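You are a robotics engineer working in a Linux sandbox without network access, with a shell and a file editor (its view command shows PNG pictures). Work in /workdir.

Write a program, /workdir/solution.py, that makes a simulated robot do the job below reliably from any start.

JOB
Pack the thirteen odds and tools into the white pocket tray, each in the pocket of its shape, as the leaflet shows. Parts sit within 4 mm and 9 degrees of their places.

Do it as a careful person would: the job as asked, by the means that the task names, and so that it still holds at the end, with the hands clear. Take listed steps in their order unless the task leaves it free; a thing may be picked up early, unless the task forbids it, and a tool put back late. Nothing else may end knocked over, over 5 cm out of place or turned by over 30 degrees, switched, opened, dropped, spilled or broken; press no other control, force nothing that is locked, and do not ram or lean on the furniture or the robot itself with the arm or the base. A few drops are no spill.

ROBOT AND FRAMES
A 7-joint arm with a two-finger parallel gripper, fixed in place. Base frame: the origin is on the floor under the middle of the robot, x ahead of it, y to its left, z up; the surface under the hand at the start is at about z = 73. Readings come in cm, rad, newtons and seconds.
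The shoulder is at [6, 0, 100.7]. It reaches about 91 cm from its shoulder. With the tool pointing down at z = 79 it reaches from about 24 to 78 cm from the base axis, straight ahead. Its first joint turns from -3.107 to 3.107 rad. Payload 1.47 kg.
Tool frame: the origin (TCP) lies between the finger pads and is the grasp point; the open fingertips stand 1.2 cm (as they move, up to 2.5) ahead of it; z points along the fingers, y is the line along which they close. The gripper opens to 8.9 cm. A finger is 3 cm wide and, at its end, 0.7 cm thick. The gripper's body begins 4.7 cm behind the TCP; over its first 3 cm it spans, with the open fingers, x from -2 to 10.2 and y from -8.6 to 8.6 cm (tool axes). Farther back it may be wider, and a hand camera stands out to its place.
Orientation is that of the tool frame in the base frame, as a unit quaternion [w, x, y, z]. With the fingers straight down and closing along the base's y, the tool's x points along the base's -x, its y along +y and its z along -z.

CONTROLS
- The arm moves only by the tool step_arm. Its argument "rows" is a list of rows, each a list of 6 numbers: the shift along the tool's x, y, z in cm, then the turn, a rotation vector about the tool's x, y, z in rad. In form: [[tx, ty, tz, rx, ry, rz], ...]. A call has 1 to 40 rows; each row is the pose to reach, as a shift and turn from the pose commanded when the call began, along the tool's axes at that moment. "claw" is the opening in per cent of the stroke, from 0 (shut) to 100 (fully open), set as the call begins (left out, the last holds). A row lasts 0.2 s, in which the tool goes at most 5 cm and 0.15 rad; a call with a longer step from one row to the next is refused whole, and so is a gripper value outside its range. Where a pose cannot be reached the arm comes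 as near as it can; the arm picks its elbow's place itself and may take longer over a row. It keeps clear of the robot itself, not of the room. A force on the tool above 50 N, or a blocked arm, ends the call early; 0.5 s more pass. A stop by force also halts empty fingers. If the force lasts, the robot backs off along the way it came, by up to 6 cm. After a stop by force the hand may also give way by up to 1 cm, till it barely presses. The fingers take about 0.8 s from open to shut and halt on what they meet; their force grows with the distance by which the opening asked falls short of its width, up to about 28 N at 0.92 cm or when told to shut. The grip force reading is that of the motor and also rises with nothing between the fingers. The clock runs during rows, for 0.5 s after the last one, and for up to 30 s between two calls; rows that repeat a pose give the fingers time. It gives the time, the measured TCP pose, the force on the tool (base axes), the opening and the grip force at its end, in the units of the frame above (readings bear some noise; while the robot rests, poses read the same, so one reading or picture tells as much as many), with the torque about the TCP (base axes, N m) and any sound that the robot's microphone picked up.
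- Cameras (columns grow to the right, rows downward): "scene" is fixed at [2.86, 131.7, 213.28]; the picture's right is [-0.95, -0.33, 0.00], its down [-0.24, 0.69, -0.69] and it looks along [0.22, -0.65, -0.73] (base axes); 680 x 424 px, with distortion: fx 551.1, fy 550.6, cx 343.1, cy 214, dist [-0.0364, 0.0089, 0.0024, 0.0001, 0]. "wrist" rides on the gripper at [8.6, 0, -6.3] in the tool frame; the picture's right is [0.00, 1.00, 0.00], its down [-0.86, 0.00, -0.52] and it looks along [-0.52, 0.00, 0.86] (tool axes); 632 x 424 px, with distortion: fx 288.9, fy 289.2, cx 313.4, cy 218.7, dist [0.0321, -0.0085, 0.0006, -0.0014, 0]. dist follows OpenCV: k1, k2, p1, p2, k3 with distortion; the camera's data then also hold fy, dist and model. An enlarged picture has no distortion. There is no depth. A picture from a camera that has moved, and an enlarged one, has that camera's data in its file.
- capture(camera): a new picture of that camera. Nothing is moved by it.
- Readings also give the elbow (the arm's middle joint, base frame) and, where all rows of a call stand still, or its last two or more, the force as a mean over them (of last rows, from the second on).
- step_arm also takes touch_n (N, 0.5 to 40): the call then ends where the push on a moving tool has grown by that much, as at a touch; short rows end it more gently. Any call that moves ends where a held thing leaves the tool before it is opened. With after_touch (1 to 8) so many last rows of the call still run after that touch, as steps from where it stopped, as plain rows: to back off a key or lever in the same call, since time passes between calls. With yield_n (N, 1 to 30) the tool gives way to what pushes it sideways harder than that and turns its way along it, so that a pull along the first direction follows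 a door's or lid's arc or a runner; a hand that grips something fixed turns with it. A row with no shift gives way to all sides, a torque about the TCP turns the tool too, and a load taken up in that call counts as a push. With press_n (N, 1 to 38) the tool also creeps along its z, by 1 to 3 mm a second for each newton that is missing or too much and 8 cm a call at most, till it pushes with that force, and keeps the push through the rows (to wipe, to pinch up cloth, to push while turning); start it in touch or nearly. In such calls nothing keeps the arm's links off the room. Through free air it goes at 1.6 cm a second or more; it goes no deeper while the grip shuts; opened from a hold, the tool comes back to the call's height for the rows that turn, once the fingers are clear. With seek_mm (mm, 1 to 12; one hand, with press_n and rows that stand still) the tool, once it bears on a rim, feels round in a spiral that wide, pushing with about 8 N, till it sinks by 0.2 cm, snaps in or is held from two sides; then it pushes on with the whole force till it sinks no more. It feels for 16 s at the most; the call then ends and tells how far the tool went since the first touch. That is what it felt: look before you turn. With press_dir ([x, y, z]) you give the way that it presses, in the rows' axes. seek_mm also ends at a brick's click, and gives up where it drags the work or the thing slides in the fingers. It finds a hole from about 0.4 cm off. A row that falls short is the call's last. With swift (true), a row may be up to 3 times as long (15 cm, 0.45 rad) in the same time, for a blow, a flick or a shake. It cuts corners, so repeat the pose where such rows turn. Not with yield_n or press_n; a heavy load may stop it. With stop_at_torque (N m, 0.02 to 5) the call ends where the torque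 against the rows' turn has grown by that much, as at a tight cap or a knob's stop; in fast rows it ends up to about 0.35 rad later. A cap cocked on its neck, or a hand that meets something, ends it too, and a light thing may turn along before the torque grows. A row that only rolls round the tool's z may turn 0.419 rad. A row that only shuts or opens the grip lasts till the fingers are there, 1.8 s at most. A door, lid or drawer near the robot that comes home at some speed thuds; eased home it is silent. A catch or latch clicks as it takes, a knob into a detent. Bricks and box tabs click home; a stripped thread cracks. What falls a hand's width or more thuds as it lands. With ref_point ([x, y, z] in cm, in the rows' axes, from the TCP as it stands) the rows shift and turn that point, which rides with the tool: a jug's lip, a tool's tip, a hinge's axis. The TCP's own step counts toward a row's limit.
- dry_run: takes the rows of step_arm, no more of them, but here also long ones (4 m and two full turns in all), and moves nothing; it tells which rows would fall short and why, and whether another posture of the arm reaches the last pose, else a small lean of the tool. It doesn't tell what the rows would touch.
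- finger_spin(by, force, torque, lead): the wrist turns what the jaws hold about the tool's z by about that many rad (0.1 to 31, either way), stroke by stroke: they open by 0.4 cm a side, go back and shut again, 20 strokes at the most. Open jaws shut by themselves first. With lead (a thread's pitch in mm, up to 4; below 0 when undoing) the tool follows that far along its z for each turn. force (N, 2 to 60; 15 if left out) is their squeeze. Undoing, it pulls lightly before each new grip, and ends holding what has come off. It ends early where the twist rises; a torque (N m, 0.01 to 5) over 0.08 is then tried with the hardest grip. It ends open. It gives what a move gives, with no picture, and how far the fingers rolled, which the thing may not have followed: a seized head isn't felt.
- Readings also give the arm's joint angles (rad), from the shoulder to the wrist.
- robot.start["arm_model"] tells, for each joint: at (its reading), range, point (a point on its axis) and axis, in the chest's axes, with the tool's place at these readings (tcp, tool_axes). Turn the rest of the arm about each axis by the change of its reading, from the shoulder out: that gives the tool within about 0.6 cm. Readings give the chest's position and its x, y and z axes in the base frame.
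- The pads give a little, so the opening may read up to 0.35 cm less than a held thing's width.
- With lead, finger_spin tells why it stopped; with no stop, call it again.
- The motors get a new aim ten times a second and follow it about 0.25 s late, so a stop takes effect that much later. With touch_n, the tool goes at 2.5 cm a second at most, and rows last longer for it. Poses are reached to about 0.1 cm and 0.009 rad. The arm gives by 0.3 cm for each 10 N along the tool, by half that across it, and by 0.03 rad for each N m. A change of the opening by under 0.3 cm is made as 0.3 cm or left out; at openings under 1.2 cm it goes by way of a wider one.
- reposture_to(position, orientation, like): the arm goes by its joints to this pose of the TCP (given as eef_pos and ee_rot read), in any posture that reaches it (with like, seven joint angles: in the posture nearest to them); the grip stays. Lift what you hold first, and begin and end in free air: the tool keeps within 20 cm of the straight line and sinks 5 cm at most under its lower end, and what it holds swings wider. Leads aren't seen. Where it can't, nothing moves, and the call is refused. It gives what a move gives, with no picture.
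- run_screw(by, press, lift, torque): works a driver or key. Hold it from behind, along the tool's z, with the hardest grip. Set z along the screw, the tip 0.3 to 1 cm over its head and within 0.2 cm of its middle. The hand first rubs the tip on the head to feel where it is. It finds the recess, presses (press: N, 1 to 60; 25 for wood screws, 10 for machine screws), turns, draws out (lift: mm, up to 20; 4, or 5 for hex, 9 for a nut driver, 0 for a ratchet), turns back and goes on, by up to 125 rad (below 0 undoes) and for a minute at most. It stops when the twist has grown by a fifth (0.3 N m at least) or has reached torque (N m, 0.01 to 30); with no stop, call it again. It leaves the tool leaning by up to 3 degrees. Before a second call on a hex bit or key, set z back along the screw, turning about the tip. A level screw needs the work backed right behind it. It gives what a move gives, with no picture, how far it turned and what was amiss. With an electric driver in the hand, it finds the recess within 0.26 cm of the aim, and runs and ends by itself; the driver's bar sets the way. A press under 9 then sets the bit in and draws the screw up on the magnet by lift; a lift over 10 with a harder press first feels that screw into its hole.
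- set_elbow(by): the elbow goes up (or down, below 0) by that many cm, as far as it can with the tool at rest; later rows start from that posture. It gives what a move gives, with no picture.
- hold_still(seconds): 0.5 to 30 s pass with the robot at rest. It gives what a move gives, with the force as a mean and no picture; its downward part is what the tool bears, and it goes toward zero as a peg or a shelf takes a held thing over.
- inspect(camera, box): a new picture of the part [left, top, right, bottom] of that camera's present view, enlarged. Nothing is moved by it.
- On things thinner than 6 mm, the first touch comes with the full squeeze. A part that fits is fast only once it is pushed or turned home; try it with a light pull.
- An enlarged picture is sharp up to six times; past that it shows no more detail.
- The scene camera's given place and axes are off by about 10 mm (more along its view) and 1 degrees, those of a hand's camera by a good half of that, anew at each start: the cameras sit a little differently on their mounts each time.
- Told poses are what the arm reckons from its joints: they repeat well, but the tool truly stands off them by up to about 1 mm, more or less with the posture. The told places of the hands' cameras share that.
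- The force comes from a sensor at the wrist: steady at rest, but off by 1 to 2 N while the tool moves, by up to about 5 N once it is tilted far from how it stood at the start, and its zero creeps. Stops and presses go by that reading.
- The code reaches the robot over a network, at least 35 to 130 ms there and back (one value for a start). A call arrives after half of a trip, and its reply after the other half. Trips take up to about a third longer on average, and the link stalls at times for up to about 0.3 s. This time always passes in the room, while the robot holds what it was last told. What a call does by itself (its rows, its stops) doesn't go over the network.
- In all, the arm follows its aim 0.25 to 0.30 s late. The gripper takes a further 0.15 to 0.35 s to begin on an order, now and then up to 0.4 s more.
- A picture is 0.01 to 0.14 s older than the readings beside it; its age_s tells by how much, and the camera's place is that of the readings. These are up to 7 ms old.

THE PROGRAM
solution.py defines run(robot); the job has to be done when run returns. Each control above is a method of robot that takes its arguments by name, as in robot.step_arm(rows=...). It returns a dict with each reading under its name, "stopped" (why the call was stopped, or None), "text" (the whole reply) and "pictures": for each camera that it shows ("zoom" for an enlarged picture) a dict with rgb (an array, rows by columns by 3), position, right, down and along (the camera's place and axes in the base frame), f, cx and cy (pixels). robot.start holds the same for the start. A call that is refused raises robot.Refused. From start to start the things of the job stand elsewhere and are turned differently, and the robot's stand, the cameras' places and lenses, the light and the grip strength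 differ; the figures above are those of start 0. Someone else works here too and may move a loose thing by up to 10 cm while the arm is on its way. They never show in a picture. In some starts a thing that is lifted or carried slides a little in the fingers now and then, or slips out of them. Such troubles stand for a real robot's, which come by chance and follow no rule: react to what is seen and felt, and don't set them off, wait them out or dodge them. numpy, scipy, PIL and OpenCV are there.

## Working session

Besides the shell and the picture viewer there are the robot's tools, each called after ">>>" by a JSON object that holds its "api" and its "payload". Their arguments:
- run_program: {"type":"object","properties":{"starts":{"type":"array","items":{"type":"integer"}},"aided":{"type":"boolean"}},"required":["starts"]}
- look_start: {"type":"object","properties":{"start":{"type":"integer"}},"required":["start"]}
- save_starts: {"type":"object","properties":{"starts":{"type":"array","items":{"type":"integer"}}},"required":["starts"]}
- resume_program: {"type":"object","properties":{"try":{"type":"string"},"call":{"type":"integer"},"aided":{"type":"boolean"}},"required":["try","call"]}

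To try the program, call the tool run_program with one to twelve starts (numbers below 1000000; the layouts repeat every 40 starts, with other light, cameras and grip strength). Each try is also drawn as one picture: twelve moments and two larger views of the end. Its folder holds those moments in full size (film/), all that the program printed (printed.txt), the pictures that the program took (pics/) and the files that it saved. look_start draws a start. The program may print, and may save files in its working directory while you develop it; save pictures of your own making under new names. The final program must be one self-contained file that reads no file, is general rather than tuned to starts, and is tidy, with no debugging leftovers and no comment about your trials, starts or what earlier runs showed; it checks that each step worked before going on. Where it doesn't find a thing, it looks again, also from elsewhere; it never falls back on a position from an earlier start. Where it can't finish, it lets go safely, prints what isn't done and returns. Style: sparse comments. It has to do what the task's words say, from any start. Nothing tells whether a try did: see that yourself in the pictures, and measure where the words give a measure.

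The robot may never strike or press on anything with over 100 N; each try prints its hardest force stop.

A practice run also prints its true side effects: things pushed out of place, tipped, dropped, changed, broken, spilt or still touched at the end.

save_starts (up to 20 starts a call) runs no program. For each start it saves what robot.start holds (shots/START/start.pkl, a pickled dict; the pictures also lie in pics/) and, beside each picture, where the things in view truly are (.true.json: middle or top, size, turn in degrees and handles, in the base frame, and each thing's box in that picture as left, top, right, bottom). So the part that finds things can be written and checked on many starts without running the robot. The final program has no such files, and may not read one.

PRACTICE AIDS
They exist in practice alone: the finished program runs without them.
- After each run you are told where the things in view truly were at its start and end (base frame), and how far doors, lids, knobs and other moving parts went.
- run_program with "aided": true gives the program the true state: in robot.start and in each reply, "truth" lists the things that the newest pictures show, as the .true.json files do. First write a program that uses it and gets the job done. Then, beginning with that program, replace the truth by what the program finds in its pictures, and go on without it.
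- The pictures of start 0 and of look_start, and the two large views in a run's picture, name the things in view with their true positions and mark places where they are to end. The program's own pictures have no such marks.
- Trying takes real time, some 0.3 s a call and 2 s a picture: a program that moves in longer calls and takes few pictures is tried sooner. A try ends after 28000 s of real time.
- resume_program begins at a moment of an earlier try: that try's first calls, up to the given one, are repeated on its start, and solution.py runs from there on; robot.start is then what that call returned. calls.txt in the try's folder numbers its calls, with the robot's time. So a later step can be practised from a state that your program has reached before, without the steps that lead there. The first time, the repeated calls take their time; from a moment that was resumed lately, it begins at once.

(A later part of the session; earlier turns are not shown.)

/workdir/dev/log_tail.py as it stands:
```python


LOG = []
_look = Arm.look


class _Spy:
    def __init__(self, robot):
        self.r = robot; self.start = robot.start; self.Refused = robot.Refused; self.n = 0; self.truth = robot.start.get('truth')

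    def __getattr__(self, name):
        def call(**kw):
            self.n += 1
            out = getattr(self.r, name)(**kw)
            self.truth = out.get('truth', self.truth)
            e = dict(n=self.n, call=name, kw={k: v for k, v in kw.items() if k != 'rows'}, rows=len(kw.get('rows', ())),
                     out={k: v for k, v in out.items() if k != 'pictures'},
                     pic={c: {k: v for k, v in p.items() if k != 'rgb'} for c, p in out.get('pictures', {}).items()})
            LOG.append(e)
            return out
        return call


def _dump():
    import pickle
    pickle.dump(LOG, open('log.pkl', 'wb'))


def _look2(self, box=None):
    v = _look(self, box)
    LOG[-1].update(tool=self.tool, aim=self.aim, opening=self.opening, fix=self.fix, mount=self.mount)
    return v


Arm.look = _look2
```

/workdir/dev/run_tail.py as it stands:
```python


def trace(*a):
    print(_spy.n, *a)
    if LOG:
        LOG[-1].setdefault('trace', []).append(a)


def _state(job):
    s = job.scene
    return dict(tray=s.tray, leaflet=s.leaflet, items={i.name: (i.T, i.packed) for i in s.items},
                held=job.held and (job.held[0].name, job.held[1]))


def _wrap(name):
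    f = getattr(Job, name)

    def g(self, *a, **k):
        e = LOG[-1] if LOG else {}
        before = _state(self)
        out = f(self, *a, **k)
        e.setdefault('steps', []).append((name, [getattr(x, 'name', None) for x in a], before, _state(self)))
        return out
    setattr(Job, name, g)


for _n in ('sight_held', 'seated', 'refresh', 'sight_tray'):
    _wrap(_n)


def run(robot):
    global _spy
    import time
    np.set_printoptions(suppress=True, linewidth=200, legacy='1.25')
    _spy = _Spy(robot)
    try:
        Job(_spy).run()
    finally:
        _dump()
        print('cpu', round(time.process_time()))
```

```bash
cd /workdir; cut -c1-210 runs/010_start0/printed.txt | grep -v "dry every\|tray 0\|^[0-9]* found" | sed 's/stopped in row.*got//' | awk '{print}' | grep -n "lowered\|seated\|marks\|Not\|calib\|leaflet\|gripped\|battery\|first cap\|dry" | cut -c1-190 | head -90
```

```text
1:22 calibrated [-0.04 -0.06 -1.35] [45.51 17.79 72.99] [0.04 0.11 0.08 0.05 0.03 0.07 0.06 0.04 0.09]
2:leaflet 65
3:23 dry row 13, 14, 15, 16 (row 13: joint 7 at its end (1 is at the shoulder); short by 0.3 cm and 0.908 rad; another posture of the arm reaches the last pose)
7:31 gripped 2.4 2.4 [-0.6, -0.4, 0.1]
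12:37 lowered 0.02 None [-0.3, -0.1, -0.6] to seat 0.33 [-0.09 -0.01]
13:40 seated screwdriver 0.58 0.53 195 [ 0.02 -0.06 -0.13] [-0.001  0.093  0.018]
14:41 dry row 10, 11 (row 10: joint 2, 7 at its end (1 is at the shoulder); short by 0.4 cm and 0.419 rad; another posture of the arm reaches the last pose)
15:42 dry row 10, 11 (row 10: joint 7 at its end (1 is at the shoulder); short by 0.4 cm and 0.419 rad; another posture of the arm reaches the last pose)
16:43 dry row 10, 11 (row 10: joint 2, 7 at its end (1 is at the shoulder); short by 0.7 cm and 0.436 rad; another posture of the arm reaches the last pose)
17:44 dry row 10, 11 (row 10: joint 7 at its end (1 is at the shoulder); short by 0.3 cm and 0.279 rad; another posture of the arm reaches the last pose)
21:52 gripped 2.59 2.6 [-1.0, 0.0, 2.4]
26:58 lowered 0.15  [-0.4, -0.5, 0.4] to seat 0.31 [-0.05 -0.  ]
27:61 seated brush 0.69 0.64 224 [0.08 0.05 0.53] [ 0.004  0.076 -0.   ]
31:69 gripped 1.82 1.9 [-0.8, -0.2, -0.1]
36:75 lowered -0.03 None [-0.3, 0.2, -0.3] to seat 0.47 [-0.14 -0.02]
37:78 seated marker 0.78 0.75 263 [ 0.07 -0.21  0.54] [ 0.    -0.039  0.004]
41:86 gripped 5.6 5.6 [-0.5, -0.5, -0.3]
46:92 lowered -0.03 None [0.1, -0.3, -0.2] to seat 0.09 [-0.07  0.07]
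47:95 seated fuse holder 0.78 0.68 253 [-0.28  0.16 -0.2 ] [ 0.11  -0.054 -0.037]
50:marks [  8.6  10.7 177.8]
54:107 gripped 5.15 5.2 [-0.6, 0.1, -0.8]
59:113 lowered 0.0 None [-0.2, -0.4, -0.3] to seat -0.1 [-0.08 -0.01]
60:116 seated timer 0.83 0.74 215 [ 0.11 -0.01 -0.06] [-0.019  0.041 -0.003]
64:124 gripped 4.0 4.0 [-0.5, -0.5, -0.5]
69:130 lowered 0.76  [-0.8, -0.3, -0.9] to seat -0.1 [-0.19 -0.04
72:134 lowered 0.06  [-0.5, -0.2, -0.4] to seat -0.07 [-0.06 -0.
73:137 seated buzzer 0.83 0.81 257 [ 0.02  0.01 -0.09] [-0.002 -0.002 -0.005]
76:marks [121.6 121.6 121.6]
80:149 gripped 3.58 3.6 [-0.2, 0.0, -0.6]
85:161 gripped 3.58 3.6 [0.1, -0.4, -0.5]
90:167 lowered 0.2  [-0.7, 0.4, -0.6] to seat -0.1 [-0.05 -0.01]
94:177 gripped 3.58 3.6 [-0.2, -0.4, -0.3]
99:183 lowered -0.01 None [0.3, 0.3, -1.6] to seat -0.1 [-0.14 -0.1 ]
100:186 seated charger 0.84 0.8 293 [-0.03  0.01 -0.39] [-0.017  0.02  -0.004]
101:187 dry row 4 (row 4: joint 5 at its end (1 is at the shoulder); short by 0.7 cm and 0.052 rad; another posture of the arm reaches the last pose)
102:188 dry row 4, 10, 11 (row 4: joint 5 at its end (1 is at the shoulder); short by 0.7 cm and 0.052 rad; another posture of the arm reaches the last pose)
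103:189 dry row 15, 16 (row 15: joint 7 at its end (1 is at the shoulder); short by 0.3 cm and 0.314 rad; another posture of the arm reaches the last pose)
111:205 gripped 4.0 4.0 [-0.4, 0.6, -0.5]
116:211 lowered 0.05 None [-0.3, 0.7, -2.2] to seat 0.1 [-0.02 -0.  ]
117:214 seated transformer 0.82 0.81 182 [-0.01  0.02 -0.16] [-0.009 -0.005  0.014]
121:222 gripped 4.19 4.2 [-0.2, 0.2, -0.5]
126:228 lowered 0.19  [-0.3, 0.4, -0.1] to seat -0.09 [-0.2 -0. ]
127:231 seated bottle 0.76 0.73 242 [-0.07 -0.03  0.01] [0.022 0.002 0.012]
128:232 dry row 1, 2, 3, 4, 5, 6, 7, 8, 9, 10 (row 1: joint 6 at its end (1 is at the shoulder); short by 4.1 cm and 0.14 rad; another posture of the arm reaches the last pose)
129:233 dry row 1, 2, 3, 4, 5, 6, 7, 8, 9 (row 1: joint 6 at its end (1 is at the shoulder); short by 4.1 cm and 0.14 rad; another posture of the arm reaches the last pose)
130:234 dry row 1, 2, 3, 4, 5, 6, 7 (row 1: joint 6 at its end (1 is at the shoulder); short by 4.5 cm and 0.087 rad; another posture of the arm reaches the last pose)
131:235 dry row 2, 3, 4, 5, 6, 7, 8, 9, 10 (row 2: the arm is stretched; short by 2.4 cm and 0.07 rad; another posture of the arm reaches the last pose)
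132:236 dry row 1, 2, 3, 4, 5, 6, 7 (row 1: joint 6 at its end (1 is at the shoulder); short by 4.3 cm and 0.087 rad; another posture of the arm reaches the last pose)
133:237 dry row 2, 3, 4, 5, 6, 7 (row 2: the arm is stretched; short by 2.4 cm and 0.07 rad; another posture of the arm reaches the last pose)
134:238 dry row 1, 2, 3, 4, 5, 6, 7, 8, 9, 10 (row 1: joint 6 at its end (1 is at the shoulder); short by 4.7 cm and 0.105 rad; another posture of the arm reaches the last pose)
135:239 dry row 2, 3, 4, 5, 6, 7, 8, 9, 10, 11 (row 2: joint 6 at its end (1 is at the shoulder); short by 4.4 cm and 0.367 rad; another posture of the arm reaches the last pose)
136:240 dry row 1, 2, 3, 4, 5, 6, 7, 8, 9, 10, 11, 12, 13, 14 (row 1: joint 6 at its end (1 is at the shoulder); short by 4.1 cm and 0.087 rad; another posture of the arm reaches the last po
137:241 dry row 1, 2, 3, 4, 5, 6, 7, 8, 9, 10, 11, 12, 13 (row 1: joint 6 at its end (1 is at the shoulder); short by 4.1 cm and 0.087 rad; another posture of the arm reaches the last pose)
138:242 dry row 1, 2, 3, 4, 5, 6, 7, 8, 9, 10, 11, 12, 13, 14 (row 1: joint 6 at its end (1 is at the shoulder); short by 4.1 cm and 0.087 rad; another posture of the arm reaches the last po
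139:243 dry row 2, 3, 4, 5, 6, 7, 8, 9, 10, 11, 12, 13, 14, 15 (row 2: joint 6 at its end (1 is at the shoulder); short by 4.5 cm and 0.367 rad; another posture of the arm reaches the last p
140:244 dry row 1, 2, 3, 4, 5, 6, 7, 8, 9, 10, 11 (row 1: joint 6 at its end (1 is at the shoulder); short by 4.4 cm and 0.14 rad; another posture of the arm reaches the last pose)
141:245 dry row 1, 2, 3, 4, 5, 6, 7, 8, 9, 10, 11, 12 (row 1: joint 6 at its end (1 is at the shoulder); short by 4.4 cm and 0.14 rad; another posture of the arm reaches the last pose)
142:246 dry row 1, 2, 3, 4, 5, 6, 7, 8, 9, 10, 11, 12 (row 1: joint 6 at its end (1 is at the shoulder); short by 4.4 cm and 0.14 rad; another posture of the arm reaches the last pose)
143:247 dry row 1, 2, 3, 4, 5, 6, 7, 8, 9, 10, 11, 12 (row 1: joint 6 at its end (1 is at the shoulder); short by 4.1 cm and 0.087 rad; another posture of the arm reaches the last pose)
144:248 dry row 1, 2, 3, 4, 5, 6, 7, 8, 9, 10 (row 1: joint 6 at its end (1 is at the shoulder); short by 4.1 cm and 0.14 rad; another posture of the arm reaches the last pose)
145:249 dry row 1, 2, 3, 4, 5, 6, 7, 8, 9 (row 1: joint 6 at its end (1 is at the shoulder); short by 4.1 cm and 0.14 rad; another posture of the arm reaches the last pose)
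146:250 dry row 1, 2, 3, 4, 5, 6, 7 (row 1: joint 6 at its end (1 is at the shoulder); short by 4.5 cm and 0.087 rad; another posture of the arm reaches the last pose)
147:251 dry row 2, 3, 4, 5, 6, 7, 8, 9, 10 (row 2: the arm is stretched; short by 2.4 cm and 0.07 rad; another posture of the arm reaches the last pose)
148:252 dry row 1, 2, 3, 4, 5, 6, 7 (row 1: joint 6 at its end (1 is at the shoulder); short by 4.3 cm and 0.087 rad; another posture of the arm reaches the last pose)
149:253 dry row 2, 3, 4, 5, 6, 7 (row 2: the arm is stretched; short by 2.4 cm and 0.07 rad; another posture of the arm reaches the last pose)
150:254 dry row 1, 2, 3, 4, 5, 6, 7, 8, 9, 10 (row 1: joint 6 at its end (1 is at the shoulder); short by 4.7 cm and 0.105 rad; another posture of the arm reaches the last pose)
151:255 dry row 2, 3, 4, 5, 6, 7, 8, 9, 10, 11 (row 2: joint 6 at its end (1 is at the shoulder); short by 4.4 cm and 0.367 rad; another posture of the arm reaches the last pose)
152:256 dry row 1, 2, 3, 4, 5, 6, 7, 8, 9, 10, 11, 12, 13, 14 (row 1: joint 6 at its end (1 is at the shoulder); short by 4.1 cm and 0.087 rad; another posture of the arm reaches the last po
153:257 dry row 1, 2, 3, 4, 5, 6, 7, 8, 9, 10, 11, 12, 13 (row 1: joint 6 at its end (1 is at the shoulder); short by 4.1 cm and 0.087 rad; another posture of the arm reaches the last pose)
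154:258 dry row 1, 2, 3, 4, 5, 6, 7, 8, 9, 10, 11, 12, 13, 14 (row 1: joint 6 at its end (1 is at the shoulder); short by 4.1 cm and 0.087 rad; another posture of the arm reaches the last po
155:259 dry row 2, 3, 4, 5, 6, 7, 8, 9, 10, 11, 12, 13, 14, 15 (row 2: joint 6 at its end (1 is at the shoulder); short by 4.5 cm and 0.367 rad; another posture of the arm reaches the last p
156:260 dry row 1, 2, 3, 4, 5, 6, 7, 8, 9, 10, 11 (row 1: joint 6 at its end (1 is at the shoulder); short by 4.4 cm and 0.14 rad; another posture of the arm reaches the last pose)
157:261 dry row 1, 2, 3, 4, 5, 6, 7, 8, 9, 10, 11, 12 (row 1: joint 6 at its end (1 is at the shoulder); short by 4.4 cm and 0.14 rad; another posture of the arm reaches the last pose)
158:262 dry row 1, 2, 3, 4, 5, 6, 7, 8, 9, 10, 11, 12 (row 1: joint 6 at its end (1 is at the shoulder); short by 4.4 cm and 0.14 rad; another posture of the arm reaches the last pose)
159:263 dry row 1, 2, 3, 4, 5, 6, 7, 8, 9, 10, 11, 12 (row 1: joint 6 at its end (1 is at the shoulder); short by 4.1 cm and 0.087 rad; another posture of the arm reaches the last pose)
160:264 dry row 1, 2, 3, 4, 5, 6, 7, 8, 9, 10 (row 1: joint 6 at its end (1 is at the shoulder); short by 4.1 cm and 0.14 rad; another posture of the arm reaches the last pose)
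161:265 dry row 1, 2, 3, 4, 5, 6, 7, 8, 9 (row 1: joint 6 at its end (1 is at the shoulder); short by 4.1 cm and 0.14 rad; another posture of the arm reaches the last pose)
162:266 dry row 1, 2, 3, 4, 5, 6, 7 (row 1: joint 6 at its end (1 is at the shoulder); short by 4.5 cm and 0.087 rad; another posture of the arm reaches the last pose)
163:267 dry row 2, 3, 4, 5, 6, 7, 8, 9, 10 (row 2: the arm is stretched; short by 2.4 cm and 0.07 rad; another posture of the arm reaches the last pose)
164:268 dry row 1, 2, 3, 4, 5, 6, 7 (row 1: joint 6 at its end (1 is at the shoulder); short by 4.3 cm and 0.087 rad; another posture of the arm reaches the last pose)
165:269 dry row 2, 3, 4, 5, 6, 7 (row 2: the arm is stretched; short by 2.4 cm and 0.07 rad; another posture of the arm reaches the last pose)
166:270 dry row 1, 2, 3, 4, 5, 6, 7, 8, 9, 10 (row 1: joint 6 at its end (1 is at the shoulder); short by 4.7 cm and 0.105 rad; another posture of the arm reaches the last pose)
167:271 dry row 2, 3, 4, 5, 6, 7, 8, 9, 10, 11 (row 2: joint 6 at its end (1 is at the shoulder); short by 4.4 cm and 0.367 rad; another posture of the arm reaches the last pose)
168:272 dry row 1, 2, 3, 4, 5, 6, 7, 8, 9, 10, 11, 12, 13, 14 (row 1: joint 6 at its end (1 is at the shoulder); short by 4.1 cm and 0.087 rad; another posture of the arm reaches the last po
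169:273 dry row 1, 2, 3, 4, 5, 6, 7, 8, 9, 10, 11, 12, 13 (row 1: joint 6 at its end (1 is at the shoulder); short by 4.1 cm and 0.087 rad; another posture of the arm reaches the last pose)
170:274 dry row 1, 2, 3, 4, 5, 6, 7, 8, 9, 10, 11, 12, 13, 14 (row 1: joint 6 at its end (1 is at the shoulder); short by 4.1 cm and 0.087 rad; another posture of the arm reaches the last po
171:275 dry row 2, 3, 4, 5, 6, 7, 8, 9, 10, 11, 12, 13, 14, 15 (row 2: joint 6 at its end (1 is at the shoulder); short by 4.5 cm and 0.367 rad; another posture of the arm reaches the last p
172:276 dry row 1, 2, 3, 4, 5, 6, 7, 8, 9, 10, 11 (row 1: joint 6 at its end (1 is at the shoulder); short by 4.4 cm and 0.14 rad; another posture of the arm reaches the last pose)
173:277 dry row 1, 2, 3, 4, 5, 6, 7, 8, 9, 10, 11, 12 (row 1: joint 6 at its end (1 is at the shoulder); short by 4.4 cm and 0.14 rad; another posture of the arm reaches the last pose)
174:278 dry row 1, 2, 3, 4, 5, 6, 7, 8, 9, 10, 11, 12 (row 1: joint 6 at its end (1 is at the shoulder); short by 4.4 cm and 0.14 rad; another posture of the arm reaches the last pose)
```

```bash
cd /workdir && wc -l src/*.py && cat build.sh
```

```text
  170 src/a_geom.py
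   49 src/b_colours.py
   51 src/b_models.py
   93 src/b_parts.py
  171 src/c_vision.py
   90 src/c_wtable.py
  129 src/c_zfind.py
  132 src/d_arm.py
  239 src/e_plan.py
  451 src/f_job.py
 1575 total
#!/bin/sh
cd /workdir && cat src/*.py > dev/lib.py
[ "$1" = sol ] && cp dev/lib.py solution.py
[ "$1" = dev ] && cat dev/lib.py dev/log_tail.py dev/run_tail.py > solution.py
exit 0
```

```bash
cd /workdir && cat src/a_geom.py src/b_models.py src/b_parts.py
```

```text
"""Packs thirteen odds and tools into the pocket tray, in the leaflet's order. Lengths are in cm."""
import functools
import itertools

import cv2
import numpy as np
from scipy.ndimage import gaussian_filter, maximum_filter
from scipy.optimize import least_squares
from scipy.spatial import ConvexHull
from scipy.spatial.transform import Rotation

PI = np.pi
UP = np.array([0.0, 0.0, 1.0])
SHOULDER = np.array([6.0, 0.0, 100.7])


# ---------------------------------------------------------------- geometry

def pose(shift=(0, 0, 0), turn=(0, 0, 0)):
    T = np.eye(4)
    T[:3, :3] = Rotation.from_rotvec(np.array(turn, float)).as_matrix()
    T[:3, 3] = shift
    return T


def frame(x, y, z, origin):
    T = np.eye(4)
    u, _, v = np.linalg.svd(np.column_stack([x, y, z]))
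    T[:3, :3] = u @ v
    T[:3, 3] = origin
    return T


def inv(T):
    out = np.eye(4)
    out[:3, :3] = T[:3, :3].T
    out[:3, 3] = -T[:3, :3].T @ T[:3, 3]
    return out


def apply(T, points):
    return np.asarray(points) @ T[:3, :3].T + T[:3, 3]


def shifted(T, by):
    out = T.copy()
    out[:3, 3] += by
    return out


def turn_of(T):
    return Rotation.from_matrix(T[:3, :3]).as_rotvec()


def angle_between(A, B):
    return np.arccos(np.clip(((A[:3, :3] * B[:3, :3]).sum() - 1) / 2, -1, 1))


def unit(v):
    return v / np.maximum(np.linalg.norm(v, axis=-1, keepdims=True), 1e-12)


def wrap(angle, period=2 * PI):
    return (angle + period / 2) % period - period / 2


def heading(v):
    return np.arctan2(v[1], v[0])


def box(x0, x1, y0, y1, z0, z1, bevel=0.0):
    """Corner points of a box, its edges rounded by bevel."""
    signs = np.array(list(itertools.product((-1, 1), repeat=3)))
    low, high = np.array([x0, y0, z0]), np.array([x1, y1, z1])
    inner = (low + high) / 2 + signs * ((high - low) / 2 - bevel)
    if not bevel:
        return inner
    fan = unit(np.array(list(itertools.product((0.0, 1.0), repeat=3))[1:]))
    return (inner[:, None] + bevel * signs[:, None] * fan).reshape(-1, 3)


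def lathe(profile, at=(0, 0), sides=32):
    """Points of an upright turned shape; profile lists (height, radius)."""
    a = np.arange(sides) * 2 * PI / sides
    grow = 1 + (PI / sides) ** 2 / 3
    return np.vstack([np.column_stack([at[0] + r * grow * np.cos(a), at[1] + r * grow * np.sin(a), np.full(sides, h)])
                      for h, r in profile])


def rod(profile, height, sides=24):
    """The same, lying along x at this height."""
    return lathe(profile, (0, height), sides)[:, [2, 0, 1]]


class Shape:
    """A union of convex solids, each given as (colour, points)."""

    def __init__(self, solids):
        self.colours = np.array([COLOURS.index(c) for c, _ in solids])
        self.points = np.vstack([p for _, p in solids])
        planes, edges, triangles, self.first = [], [], [], []
        n_points = n_planes = 0
        for k, (_, points) in enumerate(solids):
            hull = ConvexHull(points)
            own, face = np.unique(np.round(hull.equations, 5) + 0.0, axis=0, return_inverse=True)
            face = face.ravel() + n_planes
            for t, (corners, beside) in enumerate(zip(hull.simplices + n_points, hull.neighbors)):
                triangles.append([*corners, face[t], k])
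                edges += [[corners[(j + 1) % 3], corners[(j + 2) % 3], face[t], face[o], k]
                          for j, o in enumerate(beside) if face[t] < face[o]]
            planes.append(own)
            self.first.append(n_planes)
            n_points += len(points)
            n_planes += len(own)
        self.planes, self.edges, self.triangles = np.vstack(planes), np.array(edges), np.array(triangles)
        self.sharp = (self.planes[self.edges[:, 2], :3] * self.planes[self.edges[:, 3], :3]).sum(1) < 0.85
        self.low, self.high = self.points.min(0), self.points.max(0)
        self.middle = (self.low + self.high) / 2
        self.radius = np.linalg.norm(self.points - self.middle, axis=1).max()

    def distance(self, points):
        """A lower bound of each point's distance to the shape, below 0 inside."""
        height = points @ self.planes[:, :3].T + self.planes[:, 3]
        return np.maximum.reduceat(height, self.first, axis=1).min(1)

    def cast(self, origin, rays, grow=0.0):
        """Where each ray first meets the shape, in ray lengths (inf if nowhere), and which solid."""
        height = (self.planes[:, :3] @ origin + self.planes[:, 3] - grow).astype(np.float32)
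        rate = (rays @ self.planes[:, :3].T).astype(np.float32)
        rate[rate == 0] = 1e-9
        t = -height / rate
        enter = np.maximum.reduceat(np.where(rate < 0, t, 0), self.first, axis=1)
        leave = np.minimum.reduceat(np.where(rate > 0, t, np.inf), self.first, axis=1)
        enter[enter >= leave] = np.inf
        return enter.min(1), enter.argmin(1)

    def skin(self, count):
        """Evenly spread surface points, with their normals and solids."""
        a, b, c = (self.points[self.triangles[:, i]] for i in range(3))
        area = np.cumsum(np.linalg.norm(np.cross(b - a, c - a), axis=1))
        i = np.arange(count) + 0.5
        t = np.searchsorted(area, i / count * area[-1])
        u, v = np.sqrt(i * 0.7548776662 % 1)[:, None], (i * 0.5698402910 % 1)[:, None]
        points = a[t] * (1 - u) + u * (b[t] * (1 - v) + c[t] * v)
        normals = self.planes[self.triangles[t, 3], :3]
        free = self.distance(points + 0.004 * normals) > 0
        return points[free], normals[free], self.triangles[t[free], 4]

    def outline(self, eye, focal, count):
        """Visible points where the colour changes: place, direction across, colours behind and ahead."""
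        facing = self.planes[:, :3] @ eye + self.planes[:, 3] > 0
        one, two = facing[self.edges[:, 2]], facing[self.edges[:, 3]]
        edges = self.edges[(one != two) | (one & self.sharp)]
        a, b = self.points[edges[:, 0]], self.points[edges[:, 1]]
        length = np.linalg.norm(unit(b - eye) - unit(a - eye), axis=1) * focal + 1e-9
        end = np.cumsum(length)
        count = int(np.clip(end[-1] / 1.5, 8, count))
        s = (np.arange(count) + 0.5) / count * end[-1]
        k = np.searchsorted(end, s)
        along = (end[k] - s) / length[k]
        points = b[k] + (a[k] - b[k]) * along[:, None]
        rays = points - eye
        across = unit(np.cross(rays, b[k] - a[k]))
        aside = across * np.maximum(1.2 * np.linalg.norm(rays, axis=1, keepdims=True) / focal, 0.04)
        seen = self.cast(eye, rays, -0.004)[0] > 1
        t, solid = self.cast(eye, np.vstack([rays - aside, rays + aside]))
        solid = np.where(np.isfinite(t), solid, -1).reshape(2, -1)
        colour = np.append(self.colours, -1)[solid]
        keep = seen & (colour[0] != colour[1]) & (solid == edges[k, 4]).any(0)
        return points[keep], across[keep], colour[:, keep]


# ---------------------------------------------------------------- the tray and the leaflet

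TRAY_TOP = 2.2


def rectangle(x, y, length, width):
    return np.array([(-1, -1), (1, -1), (1, 1), (-1, 1)]) * (length / 2, width / 2) + (x, y)


def circle(x, y, diameter):
    return lathe([(0, diameter / 2)], (x, y), 40)[:, :2]


def stepped(y, x0, x1, x2, first, second):
    side = np.array([(x0, -first), (x1, -first), (x1, -second), (x2, -second)]) * (1, 0.5)
    return np.vstack([side, side[::-1] * (1, -1)]) + (0, y)


class Tray:
    """The edges of the tray's top face; its frame lies on the table, x along the rows."""

    middle = np.array([0, 0, TRAY_TOP])
    rings = [rectangle(0, 0, 30, 21)[::-1],
             stepped(-8.2, -13.625, -5.375, 1.625, 2.65, 1.05), rectangle(9.5, -8.2, 5.85, 2.65),
             rectangle(-7.5, -4, 12.25, 2.25), stepped(-4, 0.375, 6.475, 13.625, 1.85, 2.85),
             circle(-10.8, 1.2, 5.45), circle(-3.5, 1.2, 4.25), rectangle(4, 1.2, 5.05, 3.85),
             rectangle(11.2, 1.2, 4.25, 3.25), rectangle(-11, 7.4, 4.45, 2.45), rectangle(-5.2, 7.4, 1.95, 2.85),
             circle(0, 7.4, 2.75), circle(5.2, 7.4, 2.75), circle(11.2, 7.4, 3.45)]

    def __init__(self):
        points, across = [], []
        for k, ring in enumerate(self.rings):
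            for a, b in zip(ring, np.roll(ring, -1, 0)):
                length = np.linalg.norm(b - a)
                count = 1 if len(ring) > 8 else int(length / (0.4 if k else 0.9))
                for t in (np.arange(count) + 1) / (count + 1):
                    points.append([*(a + t * (b - a)), TRAY_TOP])
                    across.append([(b - a)[1] / length, (a - b)[0] / length, 0])
        self.points, self.across = np.array(points), np.array(across)

    def outline(self, *_):
        return self.points, self.across, None


TRAY = Tray()
TRAY_BULK = Shape([("white", box(-15.4, 15.4, -10.9, 10.9, 0, TRAY_TOP))])

# The leaflet and its stand; the frame lies in the middle of the sheet's foot, x toward its back.
LEAFLET = Shape([("white", np.array([(x, y, z) for x, z in ((0, 0), (13.4, 26.5), (19.3, 0)) for y in (-21, 21)]))])


# ---------------------------------------------------------------- the parts

def block(length, width, z0, z1, bevel=0.0):
    return box(-length / 2, length / 2, -width / 2, width / 2, z0, z1, bevel)


def drum(radius, z0, z1, chamfer=0.0, at=(0, 0), sides=32):
    top = [(z1 - chamfer, radius), (z1, radius - chamfer)] if chamfer else [(z1, radius)]
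    return lathe([(z0, radius)] + top, at, sides)


def ring(radius, z, count, at=(0, 0), turn=0.0):
    a = np.arange(count) * 2 * PI / count + turn
    return np.column_stack([at[0] + radius * np.cos(a), at[1] + radius * np.sin(a), np.full(count, z)])


class Part(Shape):
    """Its frame lies in the middle of its underside, x along its length.

    kind: "rod" lies along x, "drum" stands along z, "block" has flat sides. body: the box that the fingers may take.
    marks: pairs of points that differ in colour, which tell how it is turned; they repeat so many times a turn.
    """

    def __init__(self, kind, solids, body, depth, marks=None, repeats=0):
        super().__init__(solids)
        self.kind, self.depth, self.marks, self.repeats = kind, depth, marks, repeats
        self.body = np.array(body, float).reshape(3, 2)
        self.turns = {"drum": 0, "block": 2}[kind] if self.radius < 5 else 1
        points, normals, solid = self.skin(900)
        colour = self.colours[solid]
        share = np.sqrt(np.bincount(colour).astype(float) + 1e-9)
        keep = np.arange(len(points)) * 0.618034 % 1 < 260 / (share.sum() * share[colour])
        self.surface = points[keep], normals[keep], colour[keep]

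    def resting(self, turn, place):
        """Its pose when turned so and set down on this place."""
        T = pose(turn=turn)
        return shifted(T, place - np.r_[apply(T, self.middle)[:2], apply(T, self.points)[:, 2].min()])

    def tumbles(self):
        """The ways that it can lie after a fall, as turns."""
        sides = [(PI / 2, 0, 0), (-PI / 2, 0, 0), (0, PI / 2, 0), (0, -PI / 2, 0), (PI, 0, 0)]
        return {0: sides[::4], 1: sides[:2] * (self.kind == "block"), 2: sides}[self.turns]


SCREWDRIVER = Part("rod", [("green", rod([(-7.5, 0.9), (-7.17, 1.2), (-0.3, 1.2), (0.5, 0.7)], 1.2)),
                           ("steel", rod([(0.5, 0.24), (6.5, 0.24), (7.45, 0.08)], 1.2, 12))],
                   (-6.0, -0.4, -1.2, 1.2, 0, 2.4), 1.0)
BRUSH = Part("block", [("red", box(-6.35, 0.2, -0.8, 0.8, 0.3, 1.5, 0.3)),
                       ("red", box(-0.25, 1.1, -1.24, 1.24, 0.18, 1.62, 0.25)),
                       ("steel", box(0.83, 3.42, -1.28, 1.28, 0.14, 1.66, 0.05)),
                       ("black", box(3.42, 6.4, -1.2, 1.2, 0.17, 1.63))],
             (-0.2, 3.0, -1.3, 1.3, 0.1, 1.7), 1.0)
MARKER = Part("rod", [("white", rod([(-6.0, 0.76), (-5.82, 0.94), (2.25, 0.94)], 0.95)),
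                      ("blue", rod([(-5.57, 0.955), (-4.58, 0.955)], 0.95)),
                      ("blue", rod([(2.25, 0.98), (5.9, 0.98), (6.03, 0.86)], 0.95))],
              (-2.5, 2.5, -0.95, 0.95, 0, 1.9), 1.0)
FUSE_HOLDER = Part("block", [("white", block(5.6, 2.4, 0, 2.38, 0.12)), ("brick", block(3.2, 1.2, 2.3, 2.4))],
                   (-2.8, 2.8, -1.2, 1.2, 0, 2.4), 1.0)
TIMER = Part("drum", [("orange", drum(2.6, 0, 2.4, 0.25)), ("white", drum(2.2, 2.3, 2.42)),
                      ("black", drum(0.78, 2.42, 3.1, 0.08, sides=24))],
             (-2.6, 2.6, -2.6, 2.6, 0, 2.3), 1.0,
             marks=(ring(1.8, 2.42, 12), ring(1.8, 2.42, 12, turn=PI / 12)), repeats=12)
BUZZER = Part("drum", [("black", drum(2.0, 0, 2.0, 0.1)), ("steel", drum(1.66, 2.0, 2.1))],
              (-2, 2, -2, 2, 0, 1.9), 1.0)
CHARGER = Part("block", [("white", block(4.8, 3.6, 0, 2.8, 0.3)), ("black", block(1.3, 0.6, 2.7, 2.81))],
               (-2.4, 2.4, -1.8, 1.8, 0.2, 2.6), 1.0,
               marks=(box(-0.3, 0.3, -0.15, -0.1, 2.81, 2.81), box(-0.3, 0.3, 0.1, 0.15, 2.81, 2.81)), repeats=1)
TRANSFORMER = Part("block", [("iron", block(3.97, 2.97, 0, 3.02)), ("yellow", block(2.6, 3.0, 2.5, 3.5, 0.4))],
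                   (-2, 2, -1.5, 1.5, 0, 3.0), 1.0)
BOTTLE = Part("block", [("wine", block(4.2, 2.2, 0, 5.0, 0.25)), ("gold", drum(0.8, 5.0, 6.8, 0.08, sides=24))],
              (-2.1, 2.1, -1.1, 1.1, 0.2, 4.8), 1.8)
BATTERY = Part("block", [("teal", block(2.58, 1.68, 0, 3.5, 0.12)),
                         ("copper", np.vstack([block(2.6, 1.7, 3.25, 4.55, 0.12), block(2.56, 1.66, 3.25, 3.3)])),
                         ("steel", drum(0.35, 4.55, 4.82, at=(0.64, 0), sides=12)),
                         ("steel", drum(0.28, 4.55, 4.82, at=(-0.64, 0), sides=12))],
               (-1.3, 1.3, -0.85, 0.85, 0.1, 4.4), 1.8,
               marks=(ring(0.3, 4.8, 12, (0.64, 0)), ring(0.55, 4.55, 12, (0.64, 0))), repeats=1)
CAPACITOR = Part("drum", [("navy", drum(1.25, 0, 4.18, 0.13)), ("steel", drum(0.93, 4.1, 4.2))],
                 (-1.25, 1.25, -1.25, 1.25, 0, 4.0), 1.8,
                 marks=(box(-0.5, 0.5, 0, 0, 4.3, 4.5), box(-0.5, 0.5, -0.2, 0.2, 4.3, 4.5)), repeats=2)
MOTOR = Part("drum", [("black", drum(1.6, 0, 0.76)), ("can", drum(1.6, 0.76, 3.8, 0.14)),
                      ("can", drum(0.15, 3.8, 4.7, sides=8)), ("gold", drum(0.44, 4.7, 5.28, 0.05, sides=12))],
             (-1.6, 1.6, -1.6, 1.6, 0, 3.6), 1.8)

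# The leaflet's steps: name, part, and its pocket's x, y and turn on the tray.
STEPS = [("screwdriver", SCREWDRIVER, -6, -8.2, 0), ("brush", BRUSH, 7, -4, 0), ("marker", MARKER, -7.5, -4, 0),
         ("fuse holder", FUSE_HOLDER, 9.5, -8.2, 0), ("timer", TIMER, -10.8, 1.2, 0), ("buzzer", BUZZER, -3.5, 1.2, 0),
         ("charger", CHARGER, 4, 1.2, 0), ("transformer", TRANSFORMER, 11.2, 1.2, 0), ("bottle", BOTTLE, -11, 7.4, 0),
         ("battery", BATTERY, -5.2, 7.4, PI / 2), ("first capacitor", CAPACITOR, 0, 7.4, 0),
         ("second capacitor", CAPACITOR, 5.2, 7.4, 0), ("motor", MOTOR, 11.2, 7.4, 0)]
```

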